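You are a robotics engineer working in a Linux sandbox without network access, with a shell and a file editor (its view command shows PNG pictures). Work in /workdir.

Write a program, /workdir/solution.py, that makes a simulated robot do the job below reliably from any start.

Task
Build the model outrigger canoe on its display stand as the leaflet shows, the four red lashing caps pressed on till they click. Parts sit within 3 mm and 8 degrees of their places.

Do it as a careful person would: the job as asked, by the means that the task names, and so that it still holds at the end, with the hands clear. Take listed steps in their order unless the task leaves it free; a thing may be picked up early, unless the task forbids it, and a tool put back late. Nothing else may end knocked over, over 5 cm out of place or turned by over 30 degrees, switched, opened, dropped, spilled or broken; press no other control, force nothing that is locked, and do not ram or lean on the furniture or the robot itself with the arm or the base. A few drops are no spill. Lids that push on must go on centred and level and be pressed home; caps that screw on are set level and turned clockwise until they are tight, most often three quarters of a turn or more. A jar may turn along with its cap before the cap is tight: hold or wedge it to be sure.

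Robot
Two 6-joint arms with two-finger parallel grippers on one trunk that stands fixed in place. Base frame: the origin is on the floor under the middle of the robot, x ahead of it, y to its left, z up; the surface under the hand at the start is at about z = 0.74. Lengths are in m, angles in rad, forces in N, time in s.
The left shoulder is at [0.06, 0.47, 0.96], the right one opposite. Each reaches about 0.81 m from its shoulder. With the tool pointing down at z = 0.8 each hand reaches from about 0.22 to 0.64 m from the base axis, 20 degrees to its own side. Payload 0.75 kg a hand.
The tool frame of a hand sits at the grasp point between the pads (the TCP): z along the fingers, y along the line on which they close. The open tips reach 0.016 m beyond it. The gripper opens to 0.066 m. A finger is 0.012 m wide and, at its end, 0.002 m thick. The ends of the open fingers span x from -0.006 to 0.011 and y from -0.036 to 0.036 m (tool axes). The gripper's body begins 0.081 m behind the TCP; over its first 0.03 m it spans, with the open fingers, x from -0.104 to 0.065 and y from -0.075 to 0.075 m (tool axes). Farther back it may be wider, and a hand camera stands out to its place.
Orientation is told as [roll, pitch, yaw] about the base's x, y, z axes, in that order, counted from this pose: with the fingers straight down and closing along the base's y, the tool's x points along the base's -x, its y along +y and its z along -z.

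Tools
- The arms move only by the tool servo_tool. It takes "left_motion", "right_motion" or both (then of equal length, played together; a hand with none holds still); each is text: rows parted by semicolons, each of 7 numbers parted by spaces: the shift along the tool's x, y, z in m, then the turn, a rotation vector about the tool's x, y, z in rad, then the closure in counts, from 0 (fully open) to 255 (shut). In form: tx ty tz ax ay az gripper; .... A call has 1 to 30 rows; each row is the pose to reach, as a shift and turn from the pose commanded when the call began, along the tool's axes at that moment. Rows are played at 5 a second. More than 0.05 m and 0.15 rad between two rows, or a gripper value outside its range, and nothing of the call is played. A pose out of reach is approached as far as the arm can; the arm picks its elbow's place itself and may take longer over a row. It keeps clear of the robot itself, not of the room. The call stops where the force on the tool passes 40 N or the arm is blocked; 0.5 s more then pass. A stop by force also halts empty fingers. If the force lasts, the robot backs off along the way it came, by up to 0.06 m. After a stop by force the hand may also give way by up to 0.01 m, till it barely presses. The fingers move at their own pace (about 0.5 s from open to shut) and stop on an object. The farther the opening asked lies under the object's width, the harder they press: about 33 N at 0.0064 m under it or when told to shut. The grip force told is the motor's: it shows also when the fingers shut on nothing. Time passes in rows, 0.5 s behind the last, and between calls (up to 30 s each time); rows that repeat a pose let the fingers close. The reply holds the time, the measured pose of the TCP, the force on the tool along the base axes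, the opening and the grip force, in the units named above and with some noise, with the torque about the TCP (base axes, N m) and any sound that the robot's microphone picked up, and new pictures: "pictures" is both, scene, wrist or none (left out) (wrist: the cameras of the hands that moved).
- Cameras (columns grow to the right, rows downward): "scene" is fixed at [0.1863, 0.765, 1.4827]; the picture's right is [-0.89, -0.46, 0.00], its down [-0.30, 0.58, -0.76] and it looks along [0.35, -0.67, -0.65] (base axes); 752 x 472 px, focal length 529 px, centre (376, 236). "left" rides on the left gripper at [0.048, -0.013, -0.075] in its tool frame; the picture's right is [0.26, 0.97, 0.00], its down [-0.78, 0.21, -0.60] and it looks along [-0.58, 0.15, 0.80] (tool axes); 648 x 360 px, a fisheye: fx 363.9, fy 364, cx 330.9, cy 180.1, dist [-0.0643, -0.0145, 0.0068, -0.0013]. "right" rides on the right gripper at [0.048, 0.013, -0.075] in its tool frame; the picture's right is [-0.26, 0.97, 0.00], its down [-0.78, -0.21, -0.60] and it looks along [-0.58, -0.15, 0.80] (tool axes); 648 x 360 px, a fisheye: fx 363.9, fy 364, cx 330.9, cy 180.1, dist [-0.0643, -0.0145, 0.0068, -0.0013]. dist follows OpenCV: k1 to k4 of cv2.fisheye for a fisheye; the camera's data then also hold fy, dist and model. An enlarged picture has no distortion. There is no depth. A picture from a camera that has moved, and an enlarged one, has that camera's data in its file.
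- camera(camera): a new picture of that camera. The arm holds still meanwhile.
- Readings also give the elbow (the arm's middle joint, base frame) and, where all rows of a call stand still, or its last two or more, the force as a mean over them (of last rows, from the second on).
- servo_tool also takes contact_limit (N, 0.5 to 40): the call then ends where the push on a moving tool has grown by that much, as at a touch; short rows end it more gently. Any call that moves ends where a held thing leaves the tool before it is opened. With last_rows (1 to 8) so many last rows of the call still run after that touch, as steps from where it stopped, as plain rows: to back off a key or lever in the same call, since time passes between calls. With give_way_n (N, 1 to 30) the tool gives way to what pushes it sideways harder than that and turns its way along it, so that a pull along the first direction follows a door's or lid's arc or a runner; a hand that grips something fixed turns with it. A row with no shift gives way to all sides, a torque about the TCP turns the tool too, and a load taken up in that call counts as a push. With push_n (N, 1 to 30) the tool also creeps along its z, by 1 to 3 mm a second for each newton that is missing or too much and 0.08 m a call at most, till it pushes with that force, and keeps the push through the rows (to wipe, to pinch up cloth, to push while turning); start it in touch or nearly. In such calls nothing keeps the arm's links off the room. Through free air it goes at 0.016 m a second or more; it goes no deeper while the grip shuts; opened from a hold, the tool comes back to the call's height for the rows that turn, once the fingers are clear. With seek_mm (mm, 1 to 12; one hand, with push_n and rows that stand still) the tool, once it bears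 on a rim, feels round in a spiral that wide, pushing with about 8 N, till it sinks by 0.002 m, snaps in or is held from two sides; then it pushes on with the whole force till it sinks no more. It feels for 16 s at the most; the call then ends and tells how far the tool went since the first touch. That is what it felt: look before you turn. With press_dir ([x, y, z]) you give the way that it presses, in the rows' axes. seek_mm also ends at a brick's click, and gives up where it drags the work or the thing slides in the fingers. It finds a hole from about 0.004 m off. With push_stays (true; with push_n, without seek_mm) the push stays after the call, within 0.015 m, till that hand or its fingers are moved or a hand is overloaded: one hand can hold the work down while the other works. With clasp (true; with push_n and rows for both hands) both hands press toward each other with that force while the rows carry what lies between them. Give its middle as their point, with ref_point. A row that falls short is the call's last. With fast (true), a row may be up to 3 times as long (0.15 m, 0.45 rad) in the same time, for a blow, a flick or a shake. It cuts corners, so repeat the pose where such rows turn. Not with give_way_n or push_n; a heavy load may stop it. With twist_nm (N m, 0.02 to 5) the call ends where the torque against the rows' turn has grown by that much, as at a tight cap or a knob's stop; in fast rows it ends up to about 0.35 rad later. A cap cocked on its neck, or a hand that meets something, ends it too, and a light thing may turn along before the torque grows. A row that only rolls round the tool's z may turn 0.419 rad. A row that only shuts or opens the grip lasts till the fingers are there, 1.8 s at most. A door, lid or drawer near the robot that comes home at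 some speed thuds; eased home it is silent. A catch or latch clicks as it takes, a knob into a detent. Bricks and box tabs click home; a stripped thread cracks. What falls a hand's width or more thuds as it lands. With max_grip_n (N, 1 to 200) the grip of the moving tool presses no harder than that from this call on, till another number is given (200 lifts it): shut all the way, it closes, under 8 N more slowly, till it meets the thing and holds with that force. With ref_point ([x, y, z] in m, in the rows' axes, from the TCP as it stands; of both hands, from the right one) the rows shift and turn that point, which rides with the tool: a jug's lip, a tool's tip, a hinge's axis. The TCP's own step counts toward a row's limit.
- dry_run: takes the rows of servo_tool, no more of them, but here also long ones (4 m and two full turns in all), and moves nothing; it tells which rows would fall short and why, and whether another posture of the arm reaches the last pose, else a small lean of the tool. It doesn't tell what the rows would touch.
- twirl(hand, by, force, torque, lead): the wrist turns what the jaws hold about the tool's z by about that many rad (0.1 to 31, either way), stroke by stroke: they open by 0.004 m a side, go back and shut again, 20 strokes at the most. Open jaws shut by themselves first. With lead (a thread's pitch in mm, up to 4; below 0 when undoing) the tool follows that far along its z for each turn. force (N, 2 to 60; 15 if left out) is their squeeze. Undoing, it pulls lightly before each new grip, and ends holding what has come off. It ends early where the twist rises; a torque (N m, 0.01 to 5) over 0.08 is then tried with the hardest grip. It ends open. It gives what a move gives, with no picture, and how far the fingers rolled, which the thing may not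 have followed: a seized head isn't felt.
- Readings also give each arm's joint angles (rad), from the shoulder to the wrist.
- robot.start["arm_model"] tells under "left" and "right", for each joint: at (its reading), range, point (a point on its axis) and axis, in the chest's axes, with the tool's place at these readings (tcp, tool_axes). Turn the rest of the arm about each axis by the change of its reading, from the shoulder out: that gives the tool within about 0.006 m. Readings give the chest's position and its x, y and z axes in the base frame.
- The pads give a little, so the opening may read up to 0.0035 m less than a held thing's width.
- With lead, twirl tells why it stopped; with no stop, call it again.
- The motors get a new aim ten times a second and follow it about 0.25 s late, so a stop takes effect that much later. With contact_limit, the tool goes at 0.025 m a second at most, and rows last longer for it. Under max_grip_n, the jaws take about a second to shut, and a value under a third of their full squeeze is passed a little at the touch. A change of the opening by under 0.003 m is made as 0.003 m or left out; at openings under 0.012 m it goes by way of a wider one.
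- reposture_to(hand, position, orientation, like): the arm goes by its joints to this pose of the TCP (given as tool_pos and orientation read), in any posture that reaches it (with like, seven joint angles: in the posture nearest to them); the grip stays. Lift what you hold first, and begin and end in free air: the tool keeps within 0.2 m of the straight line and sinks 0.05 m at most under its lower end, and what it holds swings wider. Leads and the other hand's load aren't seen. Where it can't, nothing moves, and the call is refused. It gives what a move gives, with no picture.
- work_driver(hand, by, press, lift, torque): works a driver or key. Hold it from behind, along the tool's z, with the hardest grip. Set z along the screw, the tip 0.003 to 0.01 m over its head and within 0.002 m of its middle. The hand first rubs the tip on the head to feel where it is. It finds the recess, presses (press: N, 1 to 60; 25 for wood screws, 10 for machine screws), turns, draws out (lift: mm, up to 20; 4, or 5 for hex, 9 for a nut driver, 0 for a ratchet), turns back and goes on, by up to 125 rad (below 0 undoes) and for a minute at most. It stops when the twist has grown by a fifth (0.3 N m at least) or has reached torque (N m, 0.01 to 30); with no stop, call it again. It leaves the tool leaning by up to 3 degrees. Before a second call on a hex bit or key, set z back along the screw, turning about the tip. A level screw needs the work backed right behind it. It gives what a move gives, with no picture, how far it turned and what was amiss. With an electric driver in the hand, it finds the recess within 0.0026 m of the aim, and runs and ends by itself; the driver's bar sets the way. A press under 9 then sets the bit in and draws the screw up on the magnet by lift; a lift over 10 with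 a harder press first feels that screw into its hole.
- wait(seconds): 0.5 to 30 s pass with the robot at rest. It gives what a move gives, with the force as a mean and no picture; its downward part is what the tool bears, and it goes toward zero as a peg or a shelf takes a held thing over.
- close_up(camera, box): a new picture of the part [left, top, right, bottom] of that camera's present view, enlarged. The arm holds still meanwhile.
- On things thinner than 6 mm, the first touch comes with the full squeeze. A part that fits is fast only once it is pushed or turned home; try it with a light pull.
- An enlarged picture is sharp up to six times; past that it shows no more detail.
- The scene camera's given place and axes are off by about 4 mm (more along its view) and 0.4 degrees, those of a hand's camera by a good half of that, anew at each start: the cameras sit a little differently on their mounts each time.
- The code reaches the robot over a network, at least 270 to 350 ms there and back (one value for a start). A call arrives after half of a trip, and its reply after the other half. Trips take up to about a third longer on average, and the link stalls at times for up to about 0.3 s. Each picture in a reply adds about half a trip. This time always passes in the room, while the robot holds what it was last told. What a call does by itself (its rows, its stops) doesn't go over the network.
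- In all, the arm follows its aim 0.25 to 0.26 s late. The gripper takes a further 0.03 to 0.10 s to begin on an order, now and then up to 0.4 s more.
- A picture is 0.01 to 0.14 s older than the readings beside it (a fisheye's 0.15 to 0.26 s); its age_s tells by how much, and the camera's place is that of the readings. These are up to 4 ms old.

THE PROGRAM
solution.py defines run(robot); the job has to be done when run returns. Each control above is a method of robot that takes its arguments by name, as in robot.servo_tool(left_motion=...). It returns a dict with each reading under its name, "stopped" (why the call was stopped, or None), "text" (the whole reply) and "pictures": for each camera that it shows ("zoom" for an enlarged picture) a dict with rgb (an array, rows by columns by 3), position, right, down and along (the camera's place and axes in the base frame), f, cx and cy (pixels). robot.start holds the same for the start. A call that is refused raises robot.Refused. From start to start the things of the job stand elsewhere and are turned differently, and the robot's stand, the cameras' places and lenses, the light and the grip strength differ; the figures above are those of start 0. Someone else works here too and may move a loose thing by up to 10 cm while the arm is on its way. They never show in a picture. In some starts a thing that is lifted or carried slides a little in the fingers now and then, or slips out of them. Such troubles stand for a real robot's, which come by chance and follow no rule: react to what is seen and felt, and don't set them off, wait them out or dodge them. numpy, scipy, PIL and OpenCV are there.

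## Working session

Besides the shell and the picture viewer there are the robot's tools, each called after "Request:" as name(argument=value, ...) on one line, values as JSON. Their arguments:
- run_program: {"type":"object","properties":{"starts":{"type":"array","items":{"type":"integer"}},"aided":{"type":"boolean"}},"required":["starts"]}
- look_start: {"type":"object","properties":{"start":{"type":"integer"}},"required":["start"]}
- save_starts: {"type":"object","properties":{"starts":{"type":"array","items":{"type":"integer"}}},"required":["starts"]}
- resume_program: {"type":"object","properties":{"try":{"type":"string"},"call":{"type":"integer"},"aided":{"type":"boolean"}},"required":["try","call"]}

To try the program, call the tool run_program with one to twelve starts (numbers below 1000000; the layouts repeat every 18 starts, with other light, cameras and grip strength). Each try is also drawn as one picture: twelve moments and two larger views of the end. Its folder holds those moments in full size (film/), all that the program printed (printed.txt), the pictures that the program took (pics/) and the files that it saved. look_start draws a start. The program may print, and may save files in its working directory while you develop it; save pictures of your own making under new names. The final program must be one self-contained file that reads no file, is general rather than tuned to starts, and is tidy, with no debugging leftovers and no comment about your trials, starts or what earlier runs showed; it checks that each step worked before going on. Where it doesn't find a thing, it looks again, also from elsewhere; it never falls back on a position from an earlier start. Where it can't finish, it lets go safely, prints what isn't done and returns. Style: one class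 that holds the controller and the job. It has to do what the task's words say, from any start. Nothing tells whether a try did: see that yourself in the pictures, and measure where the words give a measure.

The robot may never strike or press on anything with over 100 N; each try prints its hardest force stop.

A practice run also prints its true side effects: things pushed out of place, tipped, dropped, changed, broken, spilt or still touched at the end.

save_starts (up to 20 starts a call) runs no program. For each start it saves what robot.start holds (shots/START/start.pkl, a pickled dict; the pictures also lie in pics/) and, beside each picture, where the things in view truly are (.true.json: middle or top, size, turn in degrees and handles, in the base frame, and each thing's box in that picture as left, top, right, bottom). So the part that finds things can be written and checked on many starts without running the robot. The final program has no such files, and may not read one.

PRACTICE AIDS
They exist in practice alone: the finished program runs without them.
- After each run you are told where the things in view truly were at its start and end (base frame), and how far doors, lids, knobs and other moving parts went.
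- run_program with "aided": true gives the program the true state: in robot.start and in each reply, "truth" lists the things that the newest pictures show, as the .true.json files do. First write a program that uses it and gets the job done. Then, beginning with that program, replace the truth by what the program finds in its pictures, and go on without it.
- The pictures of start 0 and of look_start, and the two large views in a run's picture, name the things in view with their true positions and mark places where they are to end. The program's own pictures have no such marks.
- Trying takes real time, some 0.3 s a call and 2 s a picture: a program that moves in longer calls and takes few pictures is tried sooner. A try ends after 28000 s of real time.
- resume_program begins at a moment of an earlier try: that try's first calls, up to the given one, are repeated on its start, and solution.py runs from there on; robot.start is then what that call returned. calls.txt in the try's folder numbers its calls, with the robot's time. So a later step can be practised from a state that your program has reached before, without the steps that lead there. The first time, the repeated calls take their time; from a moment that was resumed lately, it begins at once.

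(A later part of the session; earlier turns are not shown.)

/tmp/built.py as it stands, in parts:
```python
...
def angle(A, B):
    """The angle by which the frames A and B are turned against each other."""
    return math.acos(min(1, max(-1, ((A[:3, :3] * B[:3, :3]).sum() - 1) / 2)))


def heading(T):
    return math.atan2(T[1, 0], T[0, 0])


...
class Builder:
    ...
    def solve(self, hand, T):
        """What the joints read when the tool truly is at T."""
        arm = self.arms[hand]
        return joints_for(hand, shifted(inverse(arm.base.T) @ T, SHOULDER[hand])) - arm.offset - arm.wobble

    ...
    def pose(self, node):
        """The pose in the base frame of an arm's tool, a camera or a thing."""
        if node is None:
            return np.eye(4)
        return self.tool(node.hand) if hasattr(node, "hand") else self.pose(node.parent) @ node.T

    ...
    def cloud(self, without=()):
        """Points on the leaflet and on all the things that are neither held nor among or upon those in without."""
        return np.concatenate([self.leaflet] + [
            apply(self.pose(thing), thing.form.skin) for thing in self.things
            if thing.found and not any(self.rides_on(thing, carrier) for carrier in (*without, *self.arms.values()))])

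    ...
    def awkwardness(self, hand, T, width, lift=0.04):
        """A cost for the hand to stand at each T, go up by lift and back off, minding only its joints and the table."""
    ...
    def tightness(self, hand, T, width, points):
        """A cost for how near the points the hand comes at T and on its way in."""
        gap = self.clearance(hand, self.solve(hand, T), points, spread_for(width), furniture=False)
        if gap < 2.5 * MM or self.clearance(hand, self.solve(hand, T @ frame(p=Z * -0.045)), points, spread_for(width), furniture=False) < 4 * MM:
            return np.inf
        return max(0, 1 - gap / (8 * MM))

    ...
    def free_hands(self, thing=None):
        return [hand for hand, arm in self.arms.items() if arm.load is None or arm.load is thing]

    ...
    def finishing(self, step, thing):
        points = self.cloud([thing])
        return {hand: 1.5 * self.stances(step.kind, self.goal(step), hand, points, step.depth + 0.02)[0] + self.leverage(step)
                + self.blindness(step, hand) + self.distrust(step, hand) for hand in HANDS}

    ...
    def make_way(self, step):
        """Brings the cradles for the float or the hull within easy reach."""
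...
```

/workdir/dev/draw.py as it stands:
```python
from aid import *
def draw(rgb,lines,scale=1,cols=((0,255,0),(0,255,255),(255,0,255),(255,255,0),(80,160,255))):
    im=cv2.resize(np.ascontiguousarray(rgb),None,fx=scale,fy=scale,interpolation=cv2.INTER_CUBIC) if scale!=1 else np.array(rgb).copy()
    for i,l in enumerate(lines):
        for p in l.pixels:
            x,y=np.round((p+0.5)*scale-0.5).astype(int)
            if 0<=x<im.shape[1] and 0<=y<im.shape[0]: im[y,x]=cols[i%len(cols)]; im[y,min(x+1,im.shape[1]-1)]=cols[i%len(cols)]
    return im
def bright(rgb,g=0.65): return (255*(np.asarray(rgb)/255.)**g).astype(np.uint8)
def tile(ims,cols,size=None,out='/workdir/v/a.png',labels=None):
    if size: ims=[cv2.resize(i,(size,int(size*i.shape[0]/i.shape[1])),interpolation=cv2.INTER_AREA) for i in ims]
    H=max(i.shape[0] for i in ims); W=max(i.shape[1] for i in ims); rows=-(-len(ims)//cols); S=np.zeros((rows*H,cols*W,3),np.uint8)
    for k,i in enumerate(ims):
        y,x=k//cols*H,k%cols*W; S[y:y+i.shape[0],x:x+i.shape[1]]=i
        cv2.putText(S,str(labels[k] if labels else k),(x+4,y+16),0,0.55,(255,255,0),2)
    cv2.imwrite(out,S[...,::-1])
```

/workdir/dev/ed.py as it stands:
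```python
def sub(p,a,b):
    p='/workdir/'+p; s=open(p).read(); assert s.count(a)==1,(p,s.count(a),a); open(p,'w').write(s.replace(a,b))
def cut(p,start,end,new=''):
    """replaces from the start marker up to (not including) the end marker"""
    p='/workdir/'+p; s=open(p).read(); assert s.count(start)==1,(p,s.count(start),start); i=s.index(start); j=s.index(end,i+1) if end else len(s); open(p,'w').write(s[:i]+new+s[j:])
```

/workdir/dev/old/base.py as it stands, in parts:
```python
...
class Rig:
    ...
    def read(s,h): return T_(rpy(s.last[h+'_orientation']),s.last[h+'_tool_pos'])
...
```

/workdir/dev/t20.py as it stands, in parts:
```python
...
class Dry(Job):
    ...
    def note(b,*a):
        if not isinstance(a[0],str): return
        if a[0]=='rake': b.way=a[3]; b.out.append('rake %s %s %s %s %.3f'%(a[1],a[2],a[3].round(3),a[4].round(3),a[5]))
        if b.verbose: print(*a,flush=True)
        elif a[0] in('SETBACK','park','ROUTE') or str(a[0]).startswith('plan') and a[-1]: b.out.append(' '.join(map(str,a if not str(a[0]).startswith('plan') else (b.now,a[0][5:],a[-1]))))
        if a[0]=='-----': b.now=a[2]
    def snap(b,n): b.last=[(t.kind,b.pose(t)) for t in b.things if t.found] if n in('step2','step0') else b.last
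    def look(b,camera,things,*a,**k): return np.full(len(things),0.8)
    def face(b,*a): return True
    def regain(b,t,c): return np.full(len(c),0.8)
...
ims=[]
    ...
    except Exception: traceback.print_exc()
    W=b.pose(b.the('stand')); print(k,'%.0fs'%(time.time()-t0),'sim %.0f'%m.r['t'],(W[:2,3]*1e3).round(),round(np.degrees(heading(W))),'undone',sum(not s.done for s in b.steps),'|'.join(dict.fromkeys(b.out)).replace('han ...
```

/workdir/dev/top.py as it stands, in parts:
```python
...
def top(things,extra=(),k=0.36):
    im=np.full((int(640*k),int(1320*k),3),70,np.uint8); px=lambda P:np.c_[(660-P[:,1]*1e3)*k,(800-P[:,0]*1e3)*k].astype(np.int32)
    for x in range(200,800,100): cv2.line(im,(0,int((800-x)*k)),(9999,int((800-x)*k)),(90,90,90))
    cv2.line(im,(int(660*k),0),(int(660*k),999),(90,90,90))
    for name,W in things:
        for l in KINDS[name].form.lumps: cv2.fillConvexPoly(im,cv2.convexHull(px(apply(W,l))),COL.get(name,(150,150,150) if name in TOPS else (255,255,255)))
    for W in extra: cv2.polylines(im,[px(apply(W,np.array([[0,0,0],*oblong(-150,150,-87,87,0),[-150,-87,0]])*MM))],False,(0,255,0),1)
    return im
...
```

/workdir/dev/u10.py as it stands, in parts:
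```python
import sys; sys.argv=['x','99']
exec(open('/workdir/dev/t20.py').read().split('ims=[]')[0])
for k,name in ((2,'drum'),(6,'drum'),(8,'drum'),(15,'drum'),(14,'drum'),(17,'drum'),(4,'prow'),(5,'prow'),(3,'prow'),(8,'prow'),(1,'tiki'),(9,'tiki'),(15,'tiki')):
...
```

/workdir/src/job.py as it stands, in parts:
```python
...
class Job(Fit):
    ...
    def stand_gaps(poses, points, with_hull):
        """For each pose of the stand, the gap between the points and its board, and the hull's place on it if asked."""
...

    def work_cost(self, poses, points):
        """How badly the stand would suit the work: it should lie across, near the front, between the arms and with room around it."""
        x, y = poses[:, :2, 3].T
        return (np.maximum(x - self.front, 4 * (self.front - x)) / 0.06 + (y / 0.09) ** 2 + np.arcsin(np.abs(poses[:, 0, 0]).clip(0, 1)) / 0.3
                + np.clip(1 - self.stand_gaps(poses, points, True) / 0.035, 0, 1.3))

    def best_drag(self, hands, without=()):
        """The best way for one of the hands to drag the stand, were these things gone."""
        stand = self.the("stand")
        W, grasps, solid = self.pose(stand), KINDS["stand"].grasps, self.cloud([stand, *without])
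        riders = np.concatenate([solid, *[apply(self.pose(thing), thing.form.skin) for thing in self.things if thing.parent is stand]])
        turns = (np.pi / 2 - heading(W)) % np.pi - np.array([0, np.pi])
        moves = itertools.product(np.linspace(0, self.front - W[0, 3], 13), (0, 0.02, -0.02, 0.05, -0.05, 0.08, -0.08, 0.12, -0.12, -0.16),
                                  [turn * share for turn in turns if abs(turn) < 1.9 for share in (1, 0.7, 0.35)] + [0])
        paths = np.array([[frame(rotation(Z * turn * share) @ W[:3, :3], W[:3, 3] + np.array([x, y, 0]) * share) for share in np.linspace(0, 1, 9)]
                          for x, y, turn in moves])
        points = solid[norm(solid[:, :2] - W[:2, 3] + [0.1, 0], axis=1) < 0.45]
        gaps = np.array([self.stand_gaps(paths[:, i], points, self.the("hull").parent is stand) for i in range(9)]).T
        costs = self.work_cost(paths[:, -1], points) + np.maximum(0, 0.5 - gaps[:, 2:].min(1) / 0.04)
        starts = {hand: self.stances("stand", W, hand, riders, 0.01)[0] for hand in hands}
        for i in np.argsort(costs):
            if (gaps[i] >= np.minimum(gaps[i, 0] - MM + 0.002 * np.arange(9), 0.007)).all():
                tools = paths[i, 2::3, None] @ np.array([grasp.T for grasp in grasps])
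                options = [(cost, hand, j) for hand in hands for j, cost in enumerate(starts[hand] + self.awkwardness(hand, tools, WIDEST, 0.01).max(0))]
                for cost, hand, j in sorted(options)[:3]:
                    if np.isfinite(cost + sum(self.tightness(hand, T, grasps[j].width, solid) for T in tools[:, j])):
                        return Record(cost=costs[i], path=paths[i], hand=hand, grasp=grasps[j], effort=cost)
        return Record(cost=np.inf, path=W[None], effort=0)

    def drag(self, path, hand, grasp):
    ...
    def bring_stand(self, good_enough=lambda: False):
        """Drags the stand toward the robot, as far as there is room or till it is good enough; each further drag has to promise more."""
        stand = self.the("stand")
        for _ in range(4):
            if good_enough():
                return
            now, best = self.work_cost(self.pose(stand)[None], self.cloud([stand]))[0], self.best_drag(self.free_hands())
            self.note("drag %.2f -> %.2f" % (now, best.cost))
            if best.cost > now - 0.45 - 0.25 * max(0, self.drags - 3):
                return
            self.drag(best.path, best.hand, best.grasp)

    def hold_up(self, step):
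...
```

```bash
cd /workdir; export OMP_NUM_THREADS=1 OPENBLAS_NUM_THREADS=1; export PYTHONPATH=$PYTHONPATH:/workdir/dev; cp -r src /tmp/src_ctx15; python - <<'E'
from ed import *
sub('src/job.py','''    def best_drag(self, hands, without=()):
        """The best way for one of the hands to drag the stand, were these things gone."""''','''    def best_drag(self, hands, without=(), elbow=0):
        """The best way for one of the hands to drag the stand, were these things gone, with its elbow bent by at least so much."""''')
sub('src/job.py','''                tools = paths[i, 2::3, None] @ np.array([grasp.T for grasp in grasps])
                options = [(cost, hand, j) for hand in hands for j, cost in enumerate(starts[hand] + self.awkwardness(hand, tools, WIDEST, 0.01).max(0))]
                for cost, hand, j in sorted(options)[:3]:
                    if np.isfinite(cost + sum(self.tightness(hand, T, grasps[j].width, solid) for T in tools[:, j])):
''','''                tools, options = paths[i, [0, 2, 5, 8], None] @ KINDS["stand"].tools[:, 0], []
                for hand in hands:
                    usable = np.nonzero(np.isfinite(starts[hand]) & (self.solve(hand, tools)[..., 2] > elbow).all(0))[0]
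                    options += zip(starts[hand][usable] + self.awkwardness(hand, tools[1:, usable], WIDEST, 0.01).max(0), itertools.repeat(hand), usable)
                for cost, hand, j in sorted(options)[:3]:
                    if np.isfinite(cost + sum(self.tightness(hand, T, grasps[j].width, solid) for T in tools[1:, j])):
''')
sub('src/job.py','''        for _ in range(4):
            if good_enough():
                return
            now, best = self.work_cost(self.pose(stand)[None], self.cloud([stand]))[0], self.best_drag(self.free_hands())
            self.note("drag %.2f -> %.2f" % (now, best.cost))
            if best.cost > now - 0.45 - 0.25 * max(0, self.drags - 3):
                return
            self.drag(best.path, best.hand, best.grasp)
''','''        for _ in range(5):
            if good_enough():
                return
            worth = self.work_cost(self.pose(stand)[None], self.cloud([stand]))[0] - 0.45 - 0.25 * max(0, self.drags - 4)
            best = self.best_drag(self.free_hands(), elbow=STRETCHED + 0.02)
            self.note("drag %.2f -> %.2f" % (worth, best.cost))
            if best.cost > worth:
                best = self.best_drag(self.free_hands())
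                self.note("drag stretched %.2f" % best.cost)
            if best.cost > worth:
                return
            self.drag(best.path, best.hand, best.grasp)
''')
E
cat dev/pl.sh; cat > dev/t21.py <<'E'
"""offline: drags only"""
import os; os.environ['STOP']='seat'
src=open('/workdir/dev/t20.py').read()
src=src.replace("        if a[0]=='-----': b.now=a[2]\n","        if a[0]=='-----': b.now=a[2]; b.out.append('#'+a[2])\n        if a[0].startswith('drag'): b.out.append(a[0][5:]+' '*len(b.out))\n")
src=src.replace("    def face(b,*a)","    def drag(b,path,hand,g):\n        q=b.solve(hand,path@g.T); b.out.append('[%s w%d el %.2f %.2f %.2f d%d a%d]'%(hand[0],g.width*1e3,q[0,2],q[:,2].min(),q[-1,2],norm((path[-1]-path[0])[:3,3])*1e3,np.degrees(angle(path[0],path[-1])))); super().drag(path,hand,g)\n    def face(b,*a)")
src=src.replace("'|'.join(dict.fromkeys(b.out))","'|'.join(x.strip() for x in dict.fromkeys(b.out))")
exec(src)
E
cd dev; (python t21.py 0,1,2,3,4,5,6,7,8 > /tmp/a.txt 2>&1 & python t21.py 9,10,11,12,13,14,15,16,17 > /tmp/b.txt 2>&1; wait); cat /tmp/a.txt /tmp/b.txt | cut -c1-700
```

```text
grep "seen\|press \|!!\|SETBACK\|Error" runs/$1*/log.txt | sed 's/ q \[.*\] tool/ tool/' | cut -c1-150
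0 8s sim 155 [394.   6.] -90 undone 18 #float|5.07 -> 4.08|[l w37 el 1.17 1.17 1.24 d35 a11]|#hull|3.63 -> 0.40|[l w37 el 1.08 1.08 1.76 d178 a0]|-0.05 -> 0.37|stretched 0.37|#seat
1 13s sim 207 [454.  16.] -90 undone 18 #float|4.43 -> inf|stretched 3.30|[l w37 el 0.91 0.91 1.05 d94 a0]|2.82 -> 3.30|stretched 3.30|2.69 -> 2.09|[r w37 el 0.99 0.99 1.08 d42 a4]|#hull|park seat|1.59 -> 0.22|[r w37 el 1.08 1.08 1.64 d105 a0]|-0.23 -> 0.22|stretched 0.22|#seat
2 7s sim 141 [385.  50.] -90 undone 18 #float|#hull|4.12 -> inf|stretched 0.31|[r w37 el 0.93 0.93 1.74 d184 a0]|-0.14 -> 0.31|stretched 0.31|#seat
3 12s sim 187 [385.  30.] -90 undone 18 #float|#hull|park cap|park boom|4.86 -> 0.11|[l w37 el 1.12 1.12 1.74 d213 a8]|-0.34 -> 0.01|stretched 0.01|#seat
4 13s sim 193 [385.  -2.] -90 undone 18 #float|#hull|park cap|park boom|3.28 -> 0.45|[l w37 el 1.25 1.25 1.59 d149 a0]|-0.00 -> 0.45|stretched 0.45|#seat
5 27s sim 267 [395.  49.] -90 undone 18 #float|13.27 -> 13.63|stretched 13.63|13.27 -> inf|stretched inf|float 5.80 R|#hull|park cap|hull 4.13 R|park boom|askew boom 0.7|13.27 -> 0.67|[l w56 el 1.26 1.26 1.51 d294 a84]|0.22 -> 0.60|stretched 0.60|0.22 -> 0.60|stretched 0.60|#seat
6 18s sim 177 [385. -15.] -90 undone 18 #float|#hull|park seat|1.80 -> 0.60|[l w37 el 1.24 1.24 1.54 d106 a1]|0.15 -> 0.60|stretched 0.60|park tiki|0.15 -> 0.70|stretched 0.70|#seat
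7 11s sim 183 [411.  -2.] -90 undone 18 #float|#hull|park seat|park cap|3.71 -> 0.45|[l w37 el 1.19 1.19 1.68 d131 a3]|-0.02 -> 0.43|stretched 0.43|#seat
8 7s sim 142 [397. -26.] -90 undone 18 #float|#hull|3.50 -> 0.08|[l w37 el 0.94 0.94 1.66 d176 a0]|-0.37 -> 0.00|stretched 0.00|#seat
9 13s sim 231 [442.  42.] -90 undone 18 #float|5.33 -> 4.85|[l w37 el 0.97 0.97 1.27 d37 a6]|#hull|park seat|park cap|4.40 -> 0.39|[l w37 el 1.17 1.17 1.75 d165 a0]|-0.23 -> 0.12|stretched 0.12|#seat
10 9s sim 156 [385.  25.] -90 undone 18 #float|#hull|park cap|3.23 -> 0.16|[r w37 el 1.03 1.03 1.70 d135 a5]|-0.29 -> 0.16|stretched 0.16|#seat
11 57s sim 360 [385.   9.] 90 undone 18 #float|4.19 -> 2.47|[r w56 el 1.19 1.19 1.37 d44 a16]|2.02 -> 2.47|stretched 2.47|2.02 -> 2.19|stretched 2.19|SETBACK Setback('no way to take the float to its place')|2.02 -> 2.47|stretched 2.47|2.02 -> 2.19|stretched 2.19|2.04 -> 2.52|stretched 2.52|2.02 -> 2.19|stretched 2.19|2.02 -> 2.47|stretched 2.47|2.02 -> 2.19|stretched 2.19|2.02 -> 2.47|stretched 2.47|2.02 -> 2.19|stretched 2.19|2.02 -> 2.39|stretched 2.39|2.02 -> 2.19|stretched 2.19|2.87 -> 2.52|[r w56 el 1.21 1.21 1.47 d60 a0]|#hull|1.87 -> 0.01|[r w56 el 1.27 1.27 1.39 d63 a0]|-0.44 -> 0.01|stretched 0.01|#seat
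12 12s sim 154 [385. -13.] -90 undone 18 #float|#hull|4.09 -> 0.72|[r w37 el 1.20 1.20 1.68 d151 a12]|0.27 -> 0.72|stretched 0.72|park seat|0.16 -> 0.55|stretched 0.55|#seat
13 25s sim 227 [385. -18.] 90 undone 18 #float|#hull|park boom|park cap|11.52 -> 0.74|[l w37 el 1.06 1.06 1.24 d291 a86]|0.12 -> 0.59|stretched 0.59|0.12 -> 0.60|stretched 0.60|#seat
14 6s sim 132 [385.  19.] -90 undone 18 #float|#hull|3.68 -> 0.36|[l w37 el 1.12 1.12 1.52 d159 a1]|-0.09 -> 0.36|stretched 0.36|#seat
15 7s sim 138 [385.   8.] -90 undone 18 #float|#hull|2.71 -> 0.34|[l w37 el 1.08 1.08 1.66 d127 a0]|-0.11 -> 0.34|stretched 0.34|#seat
16 14s sim 193 [385. -34.] -90 undone 18 #float|#hull|3.29 -> 1.44|[l w37 el 1.02 1.02 1.78 d140 a2]|1.00 -> 1.37|stretched 1.37|park seat|park cap|1.00 -> 2.12|stretched 2.12|#seat
17 7s sim 135 [385.  59.] -90 undone 18 #float|#hull|3.74 -> 0.43|[r w37 el 1.01 1.01 1.71 d159 a4]|-0.02 -> 0.23|stretched 0.23|#seat
```

```bash
cd /workdir/dev; export OMP_NUM_THREADS=1 OPENBLAS_NUM_THREADS=1; export PYTHONPATH=$PYTHONPATH:/workdir/dev; cat top.py | head -30; (python t21.py 11 v 2>&1 | grep -v "insp\|down\|trimmed\|sighted" | cut -c1-170 | head -60) ; (python t21.py 29,47 > /tmp/a.txt 2>&1 & python t21.py 65,83 > /tmp/b.txt 2>&1; wait); cat /tmp/a.txt /tmp/b.txt | cut -c1-600
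```

```text
"""top view of believed things"""
from draw import *
COL={'stand':(60,150,220),'hull':(170,60,50),'float':(220,200,140),'cap':(255,0,0),'platform':(200,190,60),'boom':(220,130,40)}
def top(things,extra=(),k=0.36):
    im=np.full((int(640*k),int(1320*k),3),70,np.uint8); px=lambda P:np.c_[(660-P[:,1]*1e3)*k,(800-P[:,0]*1e3)*k].astype(np.int32)
    for x in range(200,800,100): cv2.line(im,(0,int((800-x)*k)),(9999,int((800-x)*k)),(90,90,90))
    cv2.line(im,(int(660*k),0),(int(660*k),999),(90,90,90))
    for name,W in things:
        for l in KINDS[name].form.lumps: cv2.fillConvexPoly(im,cv2.convexHull(px(apply(W,l))),COL.get(name,(150,150,150) if name in TOPS else (255,255,255)))
    for W in extra: cv2.polylines(im,[px(apply(W,np.array([[0,0,0],*oblong(-150,150,-87,87,0),[-150,-87,0]])*MM))],False,(0,255,0),1)
    return im
def found(k):
    import glob
    fs=[f for f in sorted(glob.glob('/workdir/runs/*_start*/layout.pkl')) if int(f.split('start')[1].split('/')[0])%18==k]; L=layout(k,lambda n:KINDS[n].form)
    if not fs: return L
    F=[(n,W) for n,W,f in pickle.load(open(fs[-1],'rb')) if f]
    return F+[(n,W) for n,W in L if n in('prow','drum') and not any(m==n for m,_ in F)]
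if __name__=='__main__': tile([top(found(k)) for k in range(18)],3)
----- 1 float
drag 4.19 -> 2.47
grip stand right 56.4 56.4
drag 2.02 -> 2.47
drag stretched 2.47
plan 5.91 left [0. 0. 9.] [-0.588  0.    -0.809] None
grip float left 20.6 20.6
drag 2.02 -> 2.19
drag stretched 2.19
plan inf left [0. 0. 9.] [ 0.588  0.    -0.809] None
plan inf left [0. 0. 9.] [ 0.588  0.    -0.809] None
SETBACK Setback('no way to take the float to its place')
drag 2.02 -> 2.47
drag stretched 2.47
plan 5.85 left [0. 0. 9.] [-0.588  0.    -0.809] None
grip float left 20.6 20.6
drag 2.02 -> 2.19
drag stretched 2.19
plan inf left [0. 0. 9.] [ 0.588  0.    -0.809] None
plan inf left [0. 0. 9.] [ 0.588  0.    -0.809] None
SETBACK Setback('no way to take the float to its place')
drag 2.04 -> 2.52
drag stretched 2.52
plan 5.50 left [0. 0. 9.] [-0.588  0.    -0.809] None
grip float left 20.6 20.6
drag 2.02 -> 2.19
drag stretched 2.19
plan inf left [0. 0. 9.] [ 0.588  0.    -0.809] None
plan inf left [0. 0. 9.] [ 0.588  0.    -0.809] None
SETBACK Setback('no way to take the float to its place')
drag 2.02 -> 2.47
drag stretched 2.47
plan 5.36 left [0. 0. 9.] [ 0.588  0.    -0.809] None
grip float left 20.6 20.6
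drag 2.02 -> 2.19
drag stretched 2.19
plan inf left [0. 0. 9.] [ 0.588  0.    -0.809] None
plan inf left [0. 0. 9.] [ 0.588  0.    -0.809] None
SETBACK Setback('no way to take the float to its place')
drag 2.02 -> 2.47
drag stretched 2.47
plan 5.36 left [0. 0. 9.] [ 0.588  0.    -0.809] None
grip float left 20.6 20.6
drag 2.02 -> 2.19
drag stretched 2.19
plan inf left [0. 0. 9.] [ 0.588  0.    -0.809] None
plan inf left [0. 0. 9.] [ 0.588  0.    -0.809] None
SETBACK Setback('no way to take the float to its place')
drag 2.02 -> 2.39
drag stretched 2.39
plan 5.97 left [0. 0. 9.] [ 0.588  0.    -0.809] None
grip float left 20.6 20.6
drag 2.02 -> 2.19
drag stretched 2.19
plan inf left [0. 0. 9.] [ 0.588  0.    -0.809] None
plan inf left [0. 0. 9.] [ 0.588  0.    -0.809] None
SETBACK Setback('no way to take the float to its place')
drag 2.87 -> 2.52
grip stand right 56.4 56.4
plan 2.15 left [0. 0. 9.] [ 0.588  0.    -0.809] None
29 21s sim 225 [385.   9.] 90 undone 18 #float|4.19 -> 2.47|[r w56 el 1.19 1.19 1.37 d44 a16]|2.02 -> 2.47|stretched 2.47|2.02 -> 2.19|stretched 2.19|SETBACK Setback('no way to take the float to its place')|2.87 -> 2.49|[r w56 el 1.21 1.21 1.43 d50 a0]|2.04 -> 2.48|stretched 2.48|#hull|2.04 -> 0.01|[r w56 el 1.23 1.23 1.39 d73 a0]|-0.44 -> 0.01|stretched 0.01|#seat
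47 41s sim 301 [385.   9.] 90 undone 18 #float|4.19 -> 2.47|[r w56 el 1.19 1.19 1.37 d44 a16]|2.02 -> 2.47|stretched 2.47|2.02 -> 2.19|stretched 2.19|SETBACK Setback('no way to take the float to its place')|2.03 -> 2.50|stretched 2.50|2.02 -> 2.19|stretched 2.19|2.02 -> 2.47|stretched 2.47|2.02 -> 2.19|stretched 2.19|2.02 -> 2.47|stretched 2.47|2.02 -> 2.19|stretched 2.19|2.87 -> 2.63|[r w56 el 1.21 1.21 1.47 d60 a0]|#hull|1.87 -> 0.01|[r w56 el 1.27 1.27 1.39 d63 a0]|-0.44 -> 0.01|stretched 0.01|#seat
65 28s sim 255 [385.   9.] 90 undone 18 #float|4.19 -> 2.47|[r w56 el 1.19 1.19 1.37 d44 a16]|2.02 -> 2.47|stretched 2.47|2.02 -> 2.19|stretched 2.19|SETBACK Setback('no way to take the float to its place')|2.02 -> 2.47|stretched 2.47|2.02 -> 2.19|stretched 2.19|2.87 -> 2.44|[r w56 el 1.21 1.21 1.38 d63 a0]|#hull|1.77 -> 0.01|[r w56 el 1.16 1.16 1.39 d60 a0]|-0.44 -> 0.01|stretched 0.01|#seat
83 55s sim 304 [385.  19.] 90 undone 18 #float|4.19 -> 2.47|[r w56 el 1.19 1.19 1.37 d44 a16]|2.02 -> 2.47|stretched 2.47|2.02 -> 2.19|stretched 2.19|SETBACK Setback('no way to take the float to its place')|2.04 -> 2.52|stretched 2.52|2.02 -> 2.19|stretched 2.19|2.02 -> 2.47|stretched 2.47|2.02 -> 2.19|stretched 2.19|2.02 -> 2.47|stretched 2.47|2.02 -> 2.19|stretched 2.19|2.87 -> 2.75|[r w56 el 1.21 1.21 1.55 d63 a0]|#hull|1.97 -> 0.06|[r w56 el 1.36 1.34 1.34 d78 a0]|-0.40 -> 0.00|stretched 0.00|#seat
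```

```bash
cd /workdir/dev; export OMP_NUM_THREADS=1 OPENBLAS_NUM_THREADS=1; export PYTHONPATH=$PYTHONPATH:/workdir/dev; cat > t22.py <<'E'
import os; os.environ['STOP']='seat'
src=open('/workdir/dev/t20.py').read()
src=src.replace("    def face(b,*a)","""    def drag(b,path,hand,g):
        ims.append(top([(t.kind,b.pose(t)) for t in b.things if t.found],path[::4])); super().drag(path,hand,g)
        st=b.steps[1]; print('fin',{h:c.min().round(2) for h,c in b.finishing(st,st.thing).items()},b.pose(b.the('stand'))[:2,3],np.degrees(heading(b.pose(b.the('stand'))))); ims.append(top([(t.kind,b.pose(t)) for t in b.things if t.found]))
    def face(b,*a)""")
exec(src); tile(ims,2)
E
python t22.py 29 | cut -c1-200
```

```text
fin {'left': np.float64(inf), 'right': np.float64(inf)} [ 0.506 -0.011] 90.00118366351177
fin {'left': np.float64(2.63), 'right': np.float64(1.56)} [ 0.455 -0.011] 90.00003337878017
fin {'left': np.float64(0.19), 'right': np.float64(0.36)} [0.385 0.009] 90.00004330201679
29 22s sim 225 [385.   9.] 90 undone 18 SETBACK Setback('no way to take the float to its place')
```

View /workdir/v/a.png

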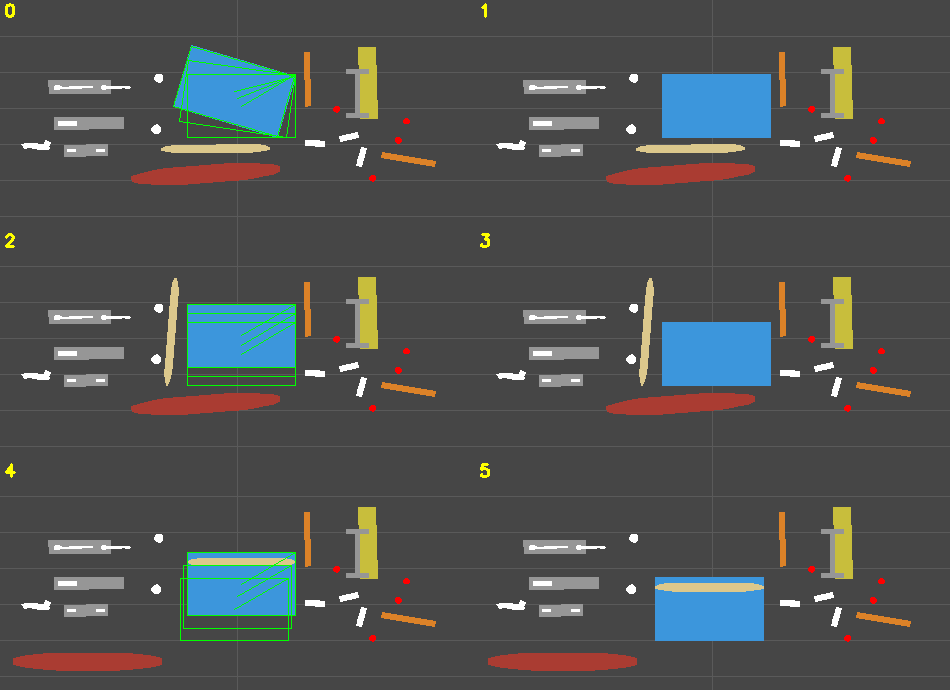

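```bash
cd /workdir; export OMP_NUM_THREADS=1 OPENBLAS_NUM_THREADS=1; export PYTHONPATH=$PYTHONPATH:/workdir/dev; python - <<'E'
from ed import *
sub('src/job.py','''        """How badly the stand would suit the work: it should lie across, near the front, between the arms and with room around it."""''',
'''        """How badly the stand would suit the work: it should lie across, near the front, between the arms and in the end with room around it."""''')
sub('src/job.py','''+ np.clip(1 - self.stand_gaps(poses, points, True) / 0.035, 0, 1.3))''','''+ np.clip(1 - self.stand_gaps(poses, points, True) / 0.035, 0, 1.3) * (1 if self.steps[1].done else 0.25))''')
E
cd dev; (python t21.py 0,1,5,9,11,13 > /tmp/a.txt 2>&1 & python t21.py 29,47,19,23,27,31 > /tmp/b.txt 2>&1; wait); cat /tmp/a.txt /tmp/b.txt | cut -c1-700
```

```text
0 7s sim 148 [394.   6.] -90 undone 18 #float|4.14 -> 3.27|[l w37 el 1.17 1.17 1.17 d40 a11]|#hull|3.72 -> 0.40|[l w37 el 1.01 1.01 1.79 d177 a0]|-0.05 -> 0.37|stretched 0.37|#seat
1 14s sim 199 [453.  16.] -90 undone 18 #float|4.32 -> inf|stretched 2.95|[l w37 el 0.91 0.91 1.05 d94 a0]|2.46 -> 2.95|stretched 2.95|2.43 -> 1.91|[r w37 el 0.99 0.99 1.24 d50 a4]|#hull|park seat|1.26 -> 0.24|[r w37 el 1.08 1.08 1.51 d92 a0]|-0.21 -> 0.23|stretched 0.23|#seat
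no way to take the float to its place
5 75s sim 472 [395.  19.] 90 undone 19 #float|12.70 -> 12.65|[l w56 el 1.26 1.25 1.25 d30 a33]|12.02 -> 12.65|stretched 12.65|11.84 -> inf|stretched inf|SETBACK Setback('no way to take the float to its place')|12.02 -> 12.60|stretched 12.60|11.84 -> 10.76|[l w56 el 1.13 1.13 1.39 d64 a0]|10.11 -> 10.04|[l w56 el 1.24 1.17 1.17 d19 a0]|9.32 -> 10.04|stretched 10.04|9.32 -> 10.04|stretched 10.04|9.32 -> 10.04|stretched 10.04|9.32 -> 10.04|stretched 10.04|9.32 -> 10.04|stretched 10.04|9.32 -> 10.04|stretched 10.04|9.32 -> 10.04|stretched 10.04|9.32 -> 10.04|stretched 10.04|9.32 -> 10.04|stretched 10.04|9.32 -> 10.04|stretched 10.04|9.32 -> 10.04|stretched 10.04|9.32 -> 10.04|stretched 10.04|9.3
9 14s sim 231 [442.  42.] -90 undone 18 #float|4.80 -> 3.97|[l w37 el 0.97 0.97 1.27 d37 a6]|#hull|park seat|park cap|4.40 -> 0.39|[l w37 el 1.17 1.17 1.75 d165 a0]|-0.23 -> 0.12|stretched 0.12|#seat
11 13s sim 162 [385.   9.] 90 undone 18 #float|3.45 -> 2.13|[r w56 el 1.19 1.19 1.37 d44 a16]|1.69 -> 2.14|stretched 2.14|1.69 -> 1.48|[r w56 el 1.21 1.21 1.34 d54 a0]|1.03 -> 1.44|stretched 1.44|#hull|1.94 -> 0.01|[r w56 el 1.16 1.16 1.42 d70 a0]|-0.44 -> 0.01|stretched 0.01|#seat
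13 24s sim 227 [385. -18.] 90 undone 18 #float|#hull|park boom|park cap|11.52 -> 0.74|[l w37 el 1.06 1.06 1.24 d291 a86]|0.12 -> 0.59|stretched 0.59|0.12 -> 0.60|stretched 0.60|#seat
29 13s sim 169 [385.   9.] 90 undone 18 #float|3.45 -> 2.13|[r w56 el 1.19 1.19 1.37 d44 a16]|1.69 -> 2.14|stretched 2.14|1.69 -> 1.48|[r w56 el 1.21 1.21 1.34 d54 a0]|1.03 -> 1.44|stretched 1.44|#hull|1.94 -> 0.01|[r w56 el 1.16 1.16 1.42 d70 a0]|-0.44 -> 0.01|stretched 0.01|#seat
47 13s sim 168 [385.   9.] 90 undone 18 #float|3.45 -> 2.13|[r w56 el 1.19 1.19 1.37 d44 a16]|1.69 -> 2.14|stretched 2.14|1.69 -> 1.48|[r w56 el 1.21 1.21 1.34 d54 a0]|1.03 -> 1.44|stretched 1.44|#hull|1.94 -> 0.01|[r w56 el 1.16 1.16 1.42 d70 a0]|-0.44 -> 0.01|stretched 0.01|#seat
19 13s sim 200 [453.  16.] -90 undone 18 #float|4.32 -> inf|stretched 2.95|[l w37 el 0.91 0.91 1.05 d94 a0]|2.46 -> 2.95|stretched 2.95|2.43 -> 1.91|[r w37 el 0.99 0.99 1.24 d50 a4]|#hull|park seat|1.26 -> 0.24|[r w37 el 1.08 1.08 1.51 d92 a0]|-0.21 -> 0.23|stretched 0.23|#seat
no way to take the float to its place
23 77s sim 490 [395.   9.] 90 undone 19 #float|12.70 -> 12.65|[l w56 el 1.26 1.25 1.25 d30 a33]|12.02 -> 12.65|stretched 12.65|11.84 -> inf|stretched inf|SETBACK Setback('no way to take the float to its place')|12.02 -> 12.71|stretched 12.71|11.84 -> inf|stretched inf|12.02 -> 12.69|stretched 12.69|11.84 -> inf|stretched inf|12.00 -> 11.56|[l w56 el 1.13 1.13 1.18 d28 a0]|10.79 -> 11.56|stretched 11.56|10.67 -> inf|stretched inf|10.79 -> 11.56|stretched 11.56|10.67 -> 10.14|[l w56 el 1.15 1.15 1.28 d42 a0]|9.38 -> 10.14|stretched 10.14|9.38 -> 10.14|stretched 10.14|9.38 -> 10.14|stretched 10.14|9.38 -> 10.14|stretched 10.14|9.38 -> 10.14|stretched 10.14|9.38 -> 10.14|stretched 10.14|9.38 -> 
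27 16s sim 221 [442.  42.] -90 undone 18 #float|4.80 -> 3.97|[l w37 el 0.97 0.97 1.27 d37 a6]|#hull|park seat|park cap|4.40 -> 0.39|[l w37 el 1.17 1.17 1.75 d165 a0]|-0.23 -> 0.12|stretched 0.12|#seat
31 22s sim 218 [385. -18.] 90 undone 18 #float|#hull|park boom|park cap|11.52 -> 0.73|[l w37 el 1.06 1.06 1.24 d291 a86]|0.11 -> 0.59|stretched 0.59|0.11 -> 0.59|stretched 0.59|#seat
```

```bash
cd /workdir/dev; export OMP_NUM_THREADS=1 OPENBLAS_NUM_THREADS=1; export PYTHONPATH=$PYTHONPATH:/workdir/dev; cat > t23.py <<'E'
import os; os.environ['STOP']='seat'
src=open('/workdir/dev/t20.py').read()
src=src.replace("    def face(b,*a)","""    def make_way(b,st):
        print(b.k,'fin',{h:c.min().round(2) for h,c in b.finishing(st,st.thing).items()},b.pose(b.the('stand'))[:2,3],np.degrees(heading(b.pose(b.the('stand')))).round()); ims.append(top([(t.kind,b.pose(t)) for t in b.things if t.found])); raise KeyboardInterrupt
    def face(b,*a)""")
exec(src); tile(ims,3)
E
python t23.py 0,1,2,3,4,5,6,7,8,9,10,11,12,13,14,15,16,17 | grep fin | sed 's/np.float64//g' | cut -c1-200
```

```text
0 fin {'left': (1.96), 'right': (inf)} [0.608 0.026] -79.0
1 fin {'left': (4.22), 'right': (inf)} [0.646 0.096] -94.0
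2 fin {'left': (0.55), 'right': (7.37)} [0.569 0.05 ] -90.0
3 fin {'left': (0.33), 'right': (inf)} [0.583 0.11 ] -98.0
4 fin {'left': (0.19), 'right': (1.46)} [0.526 0.048] -90.0
5 fin {'left': (3.2), 'right': (inf)} [0.665 0.169] -5.0
6 fin {'left': (0.19), 'right': (0.19)} [0.49  0.005] -89.0
7 fin {'left': (0.55), 'right': (0.79)} [0.541 0.018] -94.0
8 fin {'left': (2.06), 'right': (1.4)} [ 0.572 -0.006] -90.0
9 fin {'left': (2.17), 'right': (inf)} [0.632 0.112] -96.0
10 fin {'left': (0.19), 'right': (1.33)} [0.519 0.045] -84.0
11 fin {'left': (inf), 'right': (inf)} [0.546 0.009] 73.0
12 fin {'left': (2.37), 'right': (0.22)} [ 0.535 -0.033] -102.0
13 fin {'left': (0.87), 'right': (inf)} [0.65  0.102] 177.0
14 fin {'left': (0.14), 'right': (6.3)} [0.536 0.069] -88.0
15 fin {'left': (0.42), 'right': (0.2)} [ 0.511 -0.012] -91.0
16 fin {'left': (3.23), 'right': (0.09)} [ 0.516 -0.084] -92.0
17 fin {'left': (0.13), 'right': (6.64)} [0.543 0.079] -95.0
```

View /workdir/v/a.png

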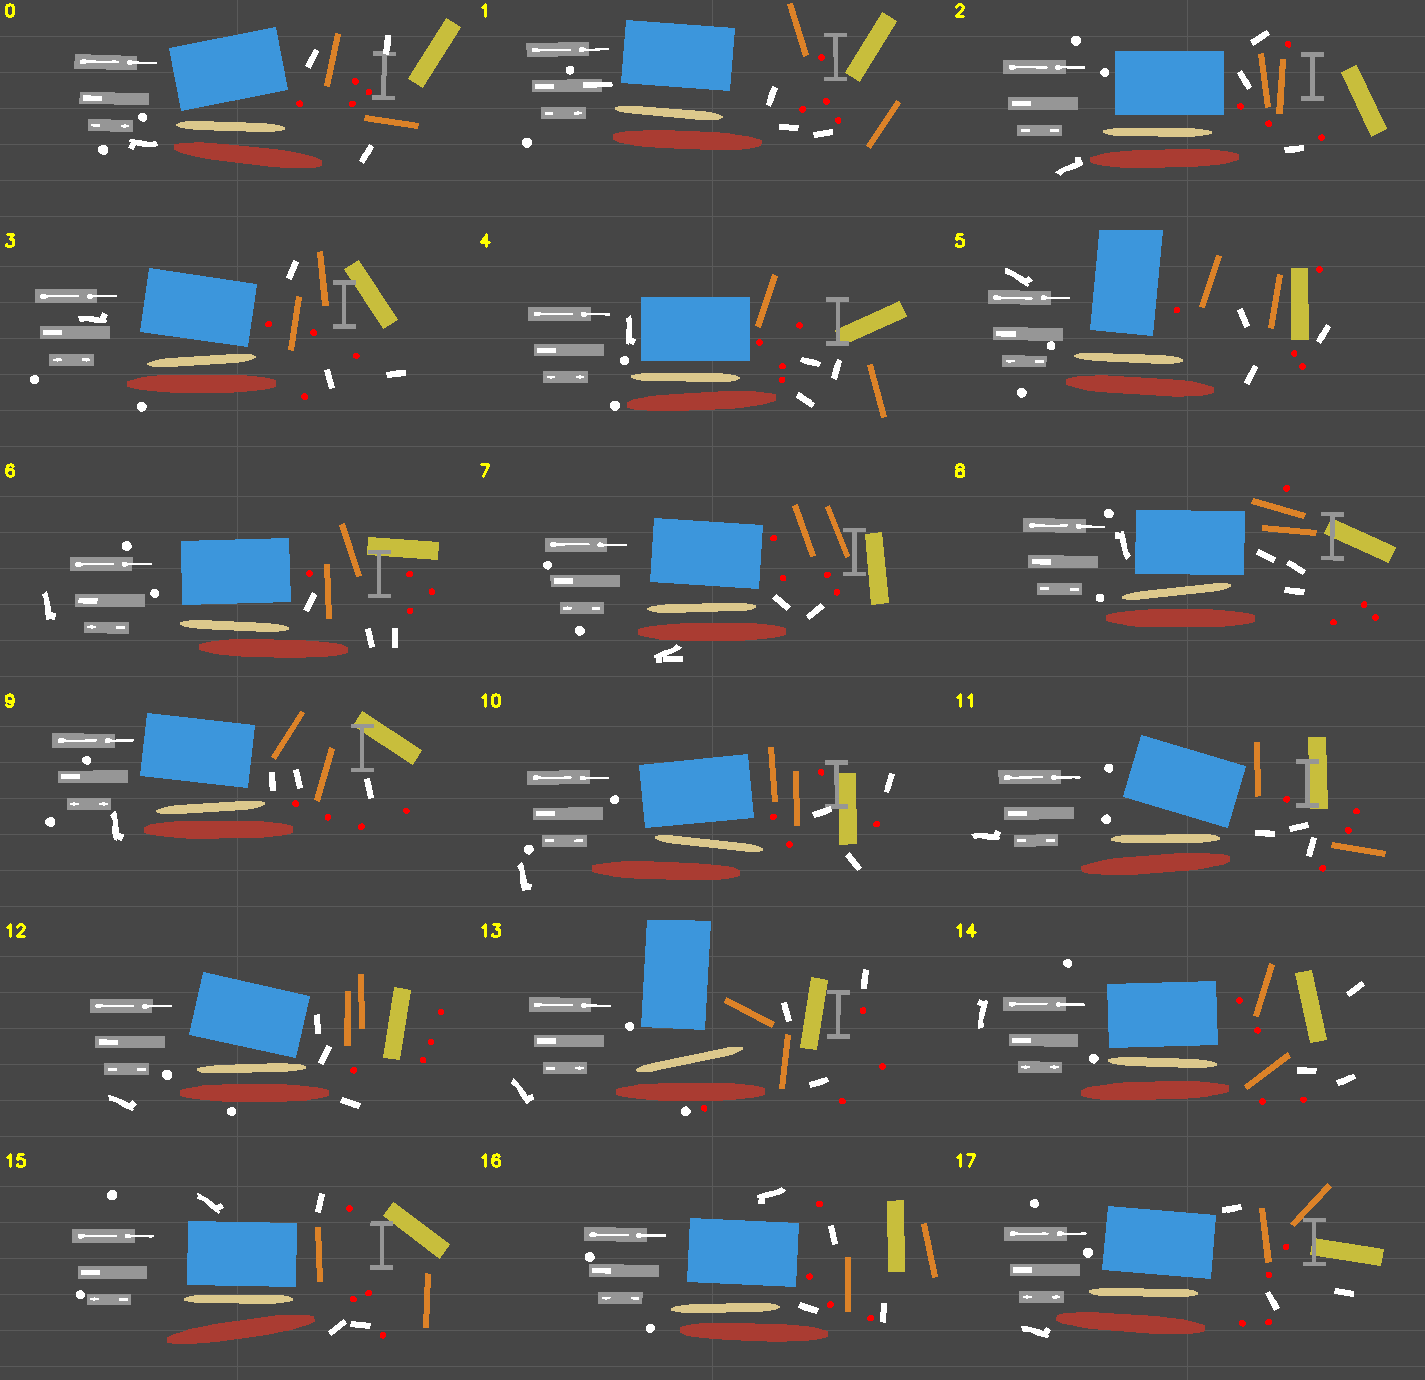

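```bash
cd /workdir; export OMP_NUM_THREADS=1 OPENBLAS_NUM_THREADS=1; export PYTHONPATH=$PYTHONPATH:/workdir/dev; python - <<'E'
from ed import *
cut('src/job.py','    def work_cost(self, poses, points):','    def best_drag(','''    def work_cost(self, poses, points):
        """How badly the stand would suit the work: it should lie across, near the front, between the arms and with room around it.

        Till the float is on it, the reach to that one's cradles counts most.
        """
        (x, y), first = poses[:, :2, 3].T, self.steps[1]
        cost = (np.maximum(x - self.front, 4 * (self.front - x)) / 0.06 + (y / 0.09) ** 2 + np.arcsin(np.abs(poses[:, 0, 0]).clip(0, 1)) / 0.3
                + np.clip(1 - self.stand_gaps(poses, points, True) / 0.035, 0, 1.3))
        if first.done:
            return cost
        tools = poses[:, None] @ first.T @ KINDS["float"].tools.reshape(-1, 4, 4)
        reach = np.min([self.awkwardness(hand, tools, 0.02, first.depth + 0.02).min(1) for hand in HANDS], 0)
        return 0.5 * cost + np.minimum(1.5 * reach, 6)

''')
E
sed -n 18,34p src/job.py; cd dev; (python t21.py 0,1,5,9,11,13 > /tmp/a.txt 2>&1 & python t21.py 29,41,19,23,27,31 > /tmp/b.txt 2>&1; wait); cat /tmp/a.txt /tmp/b.txt | cut -c1-700
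```

```text
        return gaps.min(1, initial=1)

    def work_cost(self, poses, points):
        """How badly the stand would suit the work: it should lie across, near the front, between the arms and with room around it.

        Till the float is on it, the reach to that one's cradles counts most.
        """
        (x, y), first = poses[:, :2, 3].T, self.steps[1]
        cost = (np.maximum(x - self.front, 4 * (self.front - x)) / 0.06 + (y / 0.09) ** 2 + np.arcsin(np.abs(poses[:, 0, 0]).clip(0, 1)) / 0.3
                + np.clip(1 - self.stand_gaps(poses, points, True) / 0.035, 0, 1.3))
        if first.done:
            return cost
        tools = poses[:, None] @ first.T @ KINDS["float"].tools.reshape(-1, 4, 4)
        reach = np.min([self.awkwardness(hand, tools, 0.02, first.depth + 0.02).min(1) for hand in HANDS], 0)
        return 0.5 * cost + np.minimum(1.5 * reach, 6)

    def best_drag(self, hands, without=(), elbow=0):
0 8s sim 155 [394.   6.] -90 undone 18 #float|3.08 -> 2.57|[l w37 el 1.17 1.17 1.24 d35 a11]|#hull|3.63 -> 0.40|[l w37 el 1.08 1.08 1.76 d178 a0]|-0.05 -> 0.37|stretched 0.37|#seat
1 11s sim 207 [457.  26.] -90 undone 18 #float|4.55 -> inf|stretched 2.75|[l w37 el 0.84 0.84 1.20 d54 a1]|float 5.49 R|#hull|park seat|3.57 -> 0.29|[l w37 el 1.11 1.11 1.64 d147 a2]|-0.16 -> 0.18|stretched 0.18|#seat
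5 29s sim 267 [395.  49.] -90 undone 18 #float|7.49 -> 7.50|stretched 7.50|7.49 -> inf|stretched inf|float 5.80 R|#hull|park cap|hull 4.13 R|park boom|askew boom 0.7|13.27 -> 0.67|[l w56 el 1.26 1.26 1.51 d294 a84]|0.22 -> 0.60|stretched 0.60|0.22 -> 0.60|stretched 0.60|#seat
9 14s sim 231 [442.  42.] -90 undone 18 #float|4.04 -> 2.76|[l w37 el 0.97 0.97 1.27 d37 a6]|#hull|park seat|park cap|4.40 -> 0.39|[l w37 el 1.17 1.17 1.75 d165 a0]|-0.23 -> 0.12|stretched 0.12|#seat
11 12s sim 168 [385.  19.] 90 undone 18 #float|4.46 -> 3.37|[r w56 el 1.19 1.19 1.44 d44 a5]|2.63 -> 3.32|stretched 3.32|2.63 -> 1.59|[r w56 el 1.24 1.20 1.20 d70 a10]|#hull|1.74 -> 0.05|[r w56 el 1.20 1.20 1.55 d73 a0]|-0.40 -> 0.00|stretched 0.00|#seat
13 25s sim 227 [385. -18.] 90 undone 18 #float|#hull|park boom|park cap|11.52 -> 0.74|[l w37 el 1.06 1.06 1.24 d291 a86]|0.12 -> 0.59|stretched 0.59|0.12 -> 0.60|stretched 0.60|#seat
29 12s sim 172 [385.  19.] 90 undone 18 #float|4.46 -> 3.37|[r w56 el 1.19 1.19 1.44 d44 a5]|2.63 -> 3.32|stretched 3.32|2.63 -> 1.59|[r w56 el 1.24 1.20 1.20 d70 a10]|#hull|1.74 -> 0.05|[r w56 el 1.20 1.20 1.55 d73 a0]|-0.40 -> 0.00|stretched 0.00|#seat
41 29s sim 270 [395.  49.] -90 undone 18 #float|7.49 -> 7.50|stretched 7.50|7.49 -> inf|stretched inf|float 5.91 R|#hull|park cap|hull 4.14 R|park boom|askew boom 0.7|13.27 -> 0.67|[l w56 el 1.26 1.26 1.51 d294 a84]|0.22 -> 0.60|stretched 0.60|0.22 -> 0.60|stretched 0.60|#seat
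19 11s sim 216 [457.  26.] -90 undone 18 #float|4.55 -> inf|stretched 2.75|[l w37 el 0.84 0.84 1.20 d54 a1]|float 5.57 R|#hull|park seat|3.57 -> 0.29|[l w37 el 1.11 1.11 1.64 d147 a2]|-0.16 -> 0.18|stretched 0.18|#seat
23 29s sim 269 [395.  49.] -90 undone 18 #float|7.49 -> 7.50|stretched 7.50|7.49 -> inf|stretched inf|float 5.75 R|#hull|park cap|hull 4.11 R|park boom|askew boom 0.7|13.27 -> 0.67|[l w56 el 1.26 1.26 1.51 d294 a84]|0.22 -> 0.60|stretched 0.60|0.22 -> 0.60|stretched 0.60|#seat
27 16s sim 221 [442.  42.] -90 undone 18 #float|4.04 -> 2.76|[l w37 el 0.97 0.97 1.27 d37 a6]|#hull|park seat|park cap|4.40 -> 0.39|[l w37 el 1.17 1.17 1.75 d165 a0]|-0.23 -> 0.12|stretched 0.12|#seat
31 24s sim 218 [385. -18.] 90 undone 18 #float|#hull|park boom|park cap|11.52 -> 0.73|[l w37 el 1.06 1.06 1.24 d291 a86]|0.11 -> 0.59|stretched 0.59|0.11 -> 0.59|stretched 0.59|#seat
```

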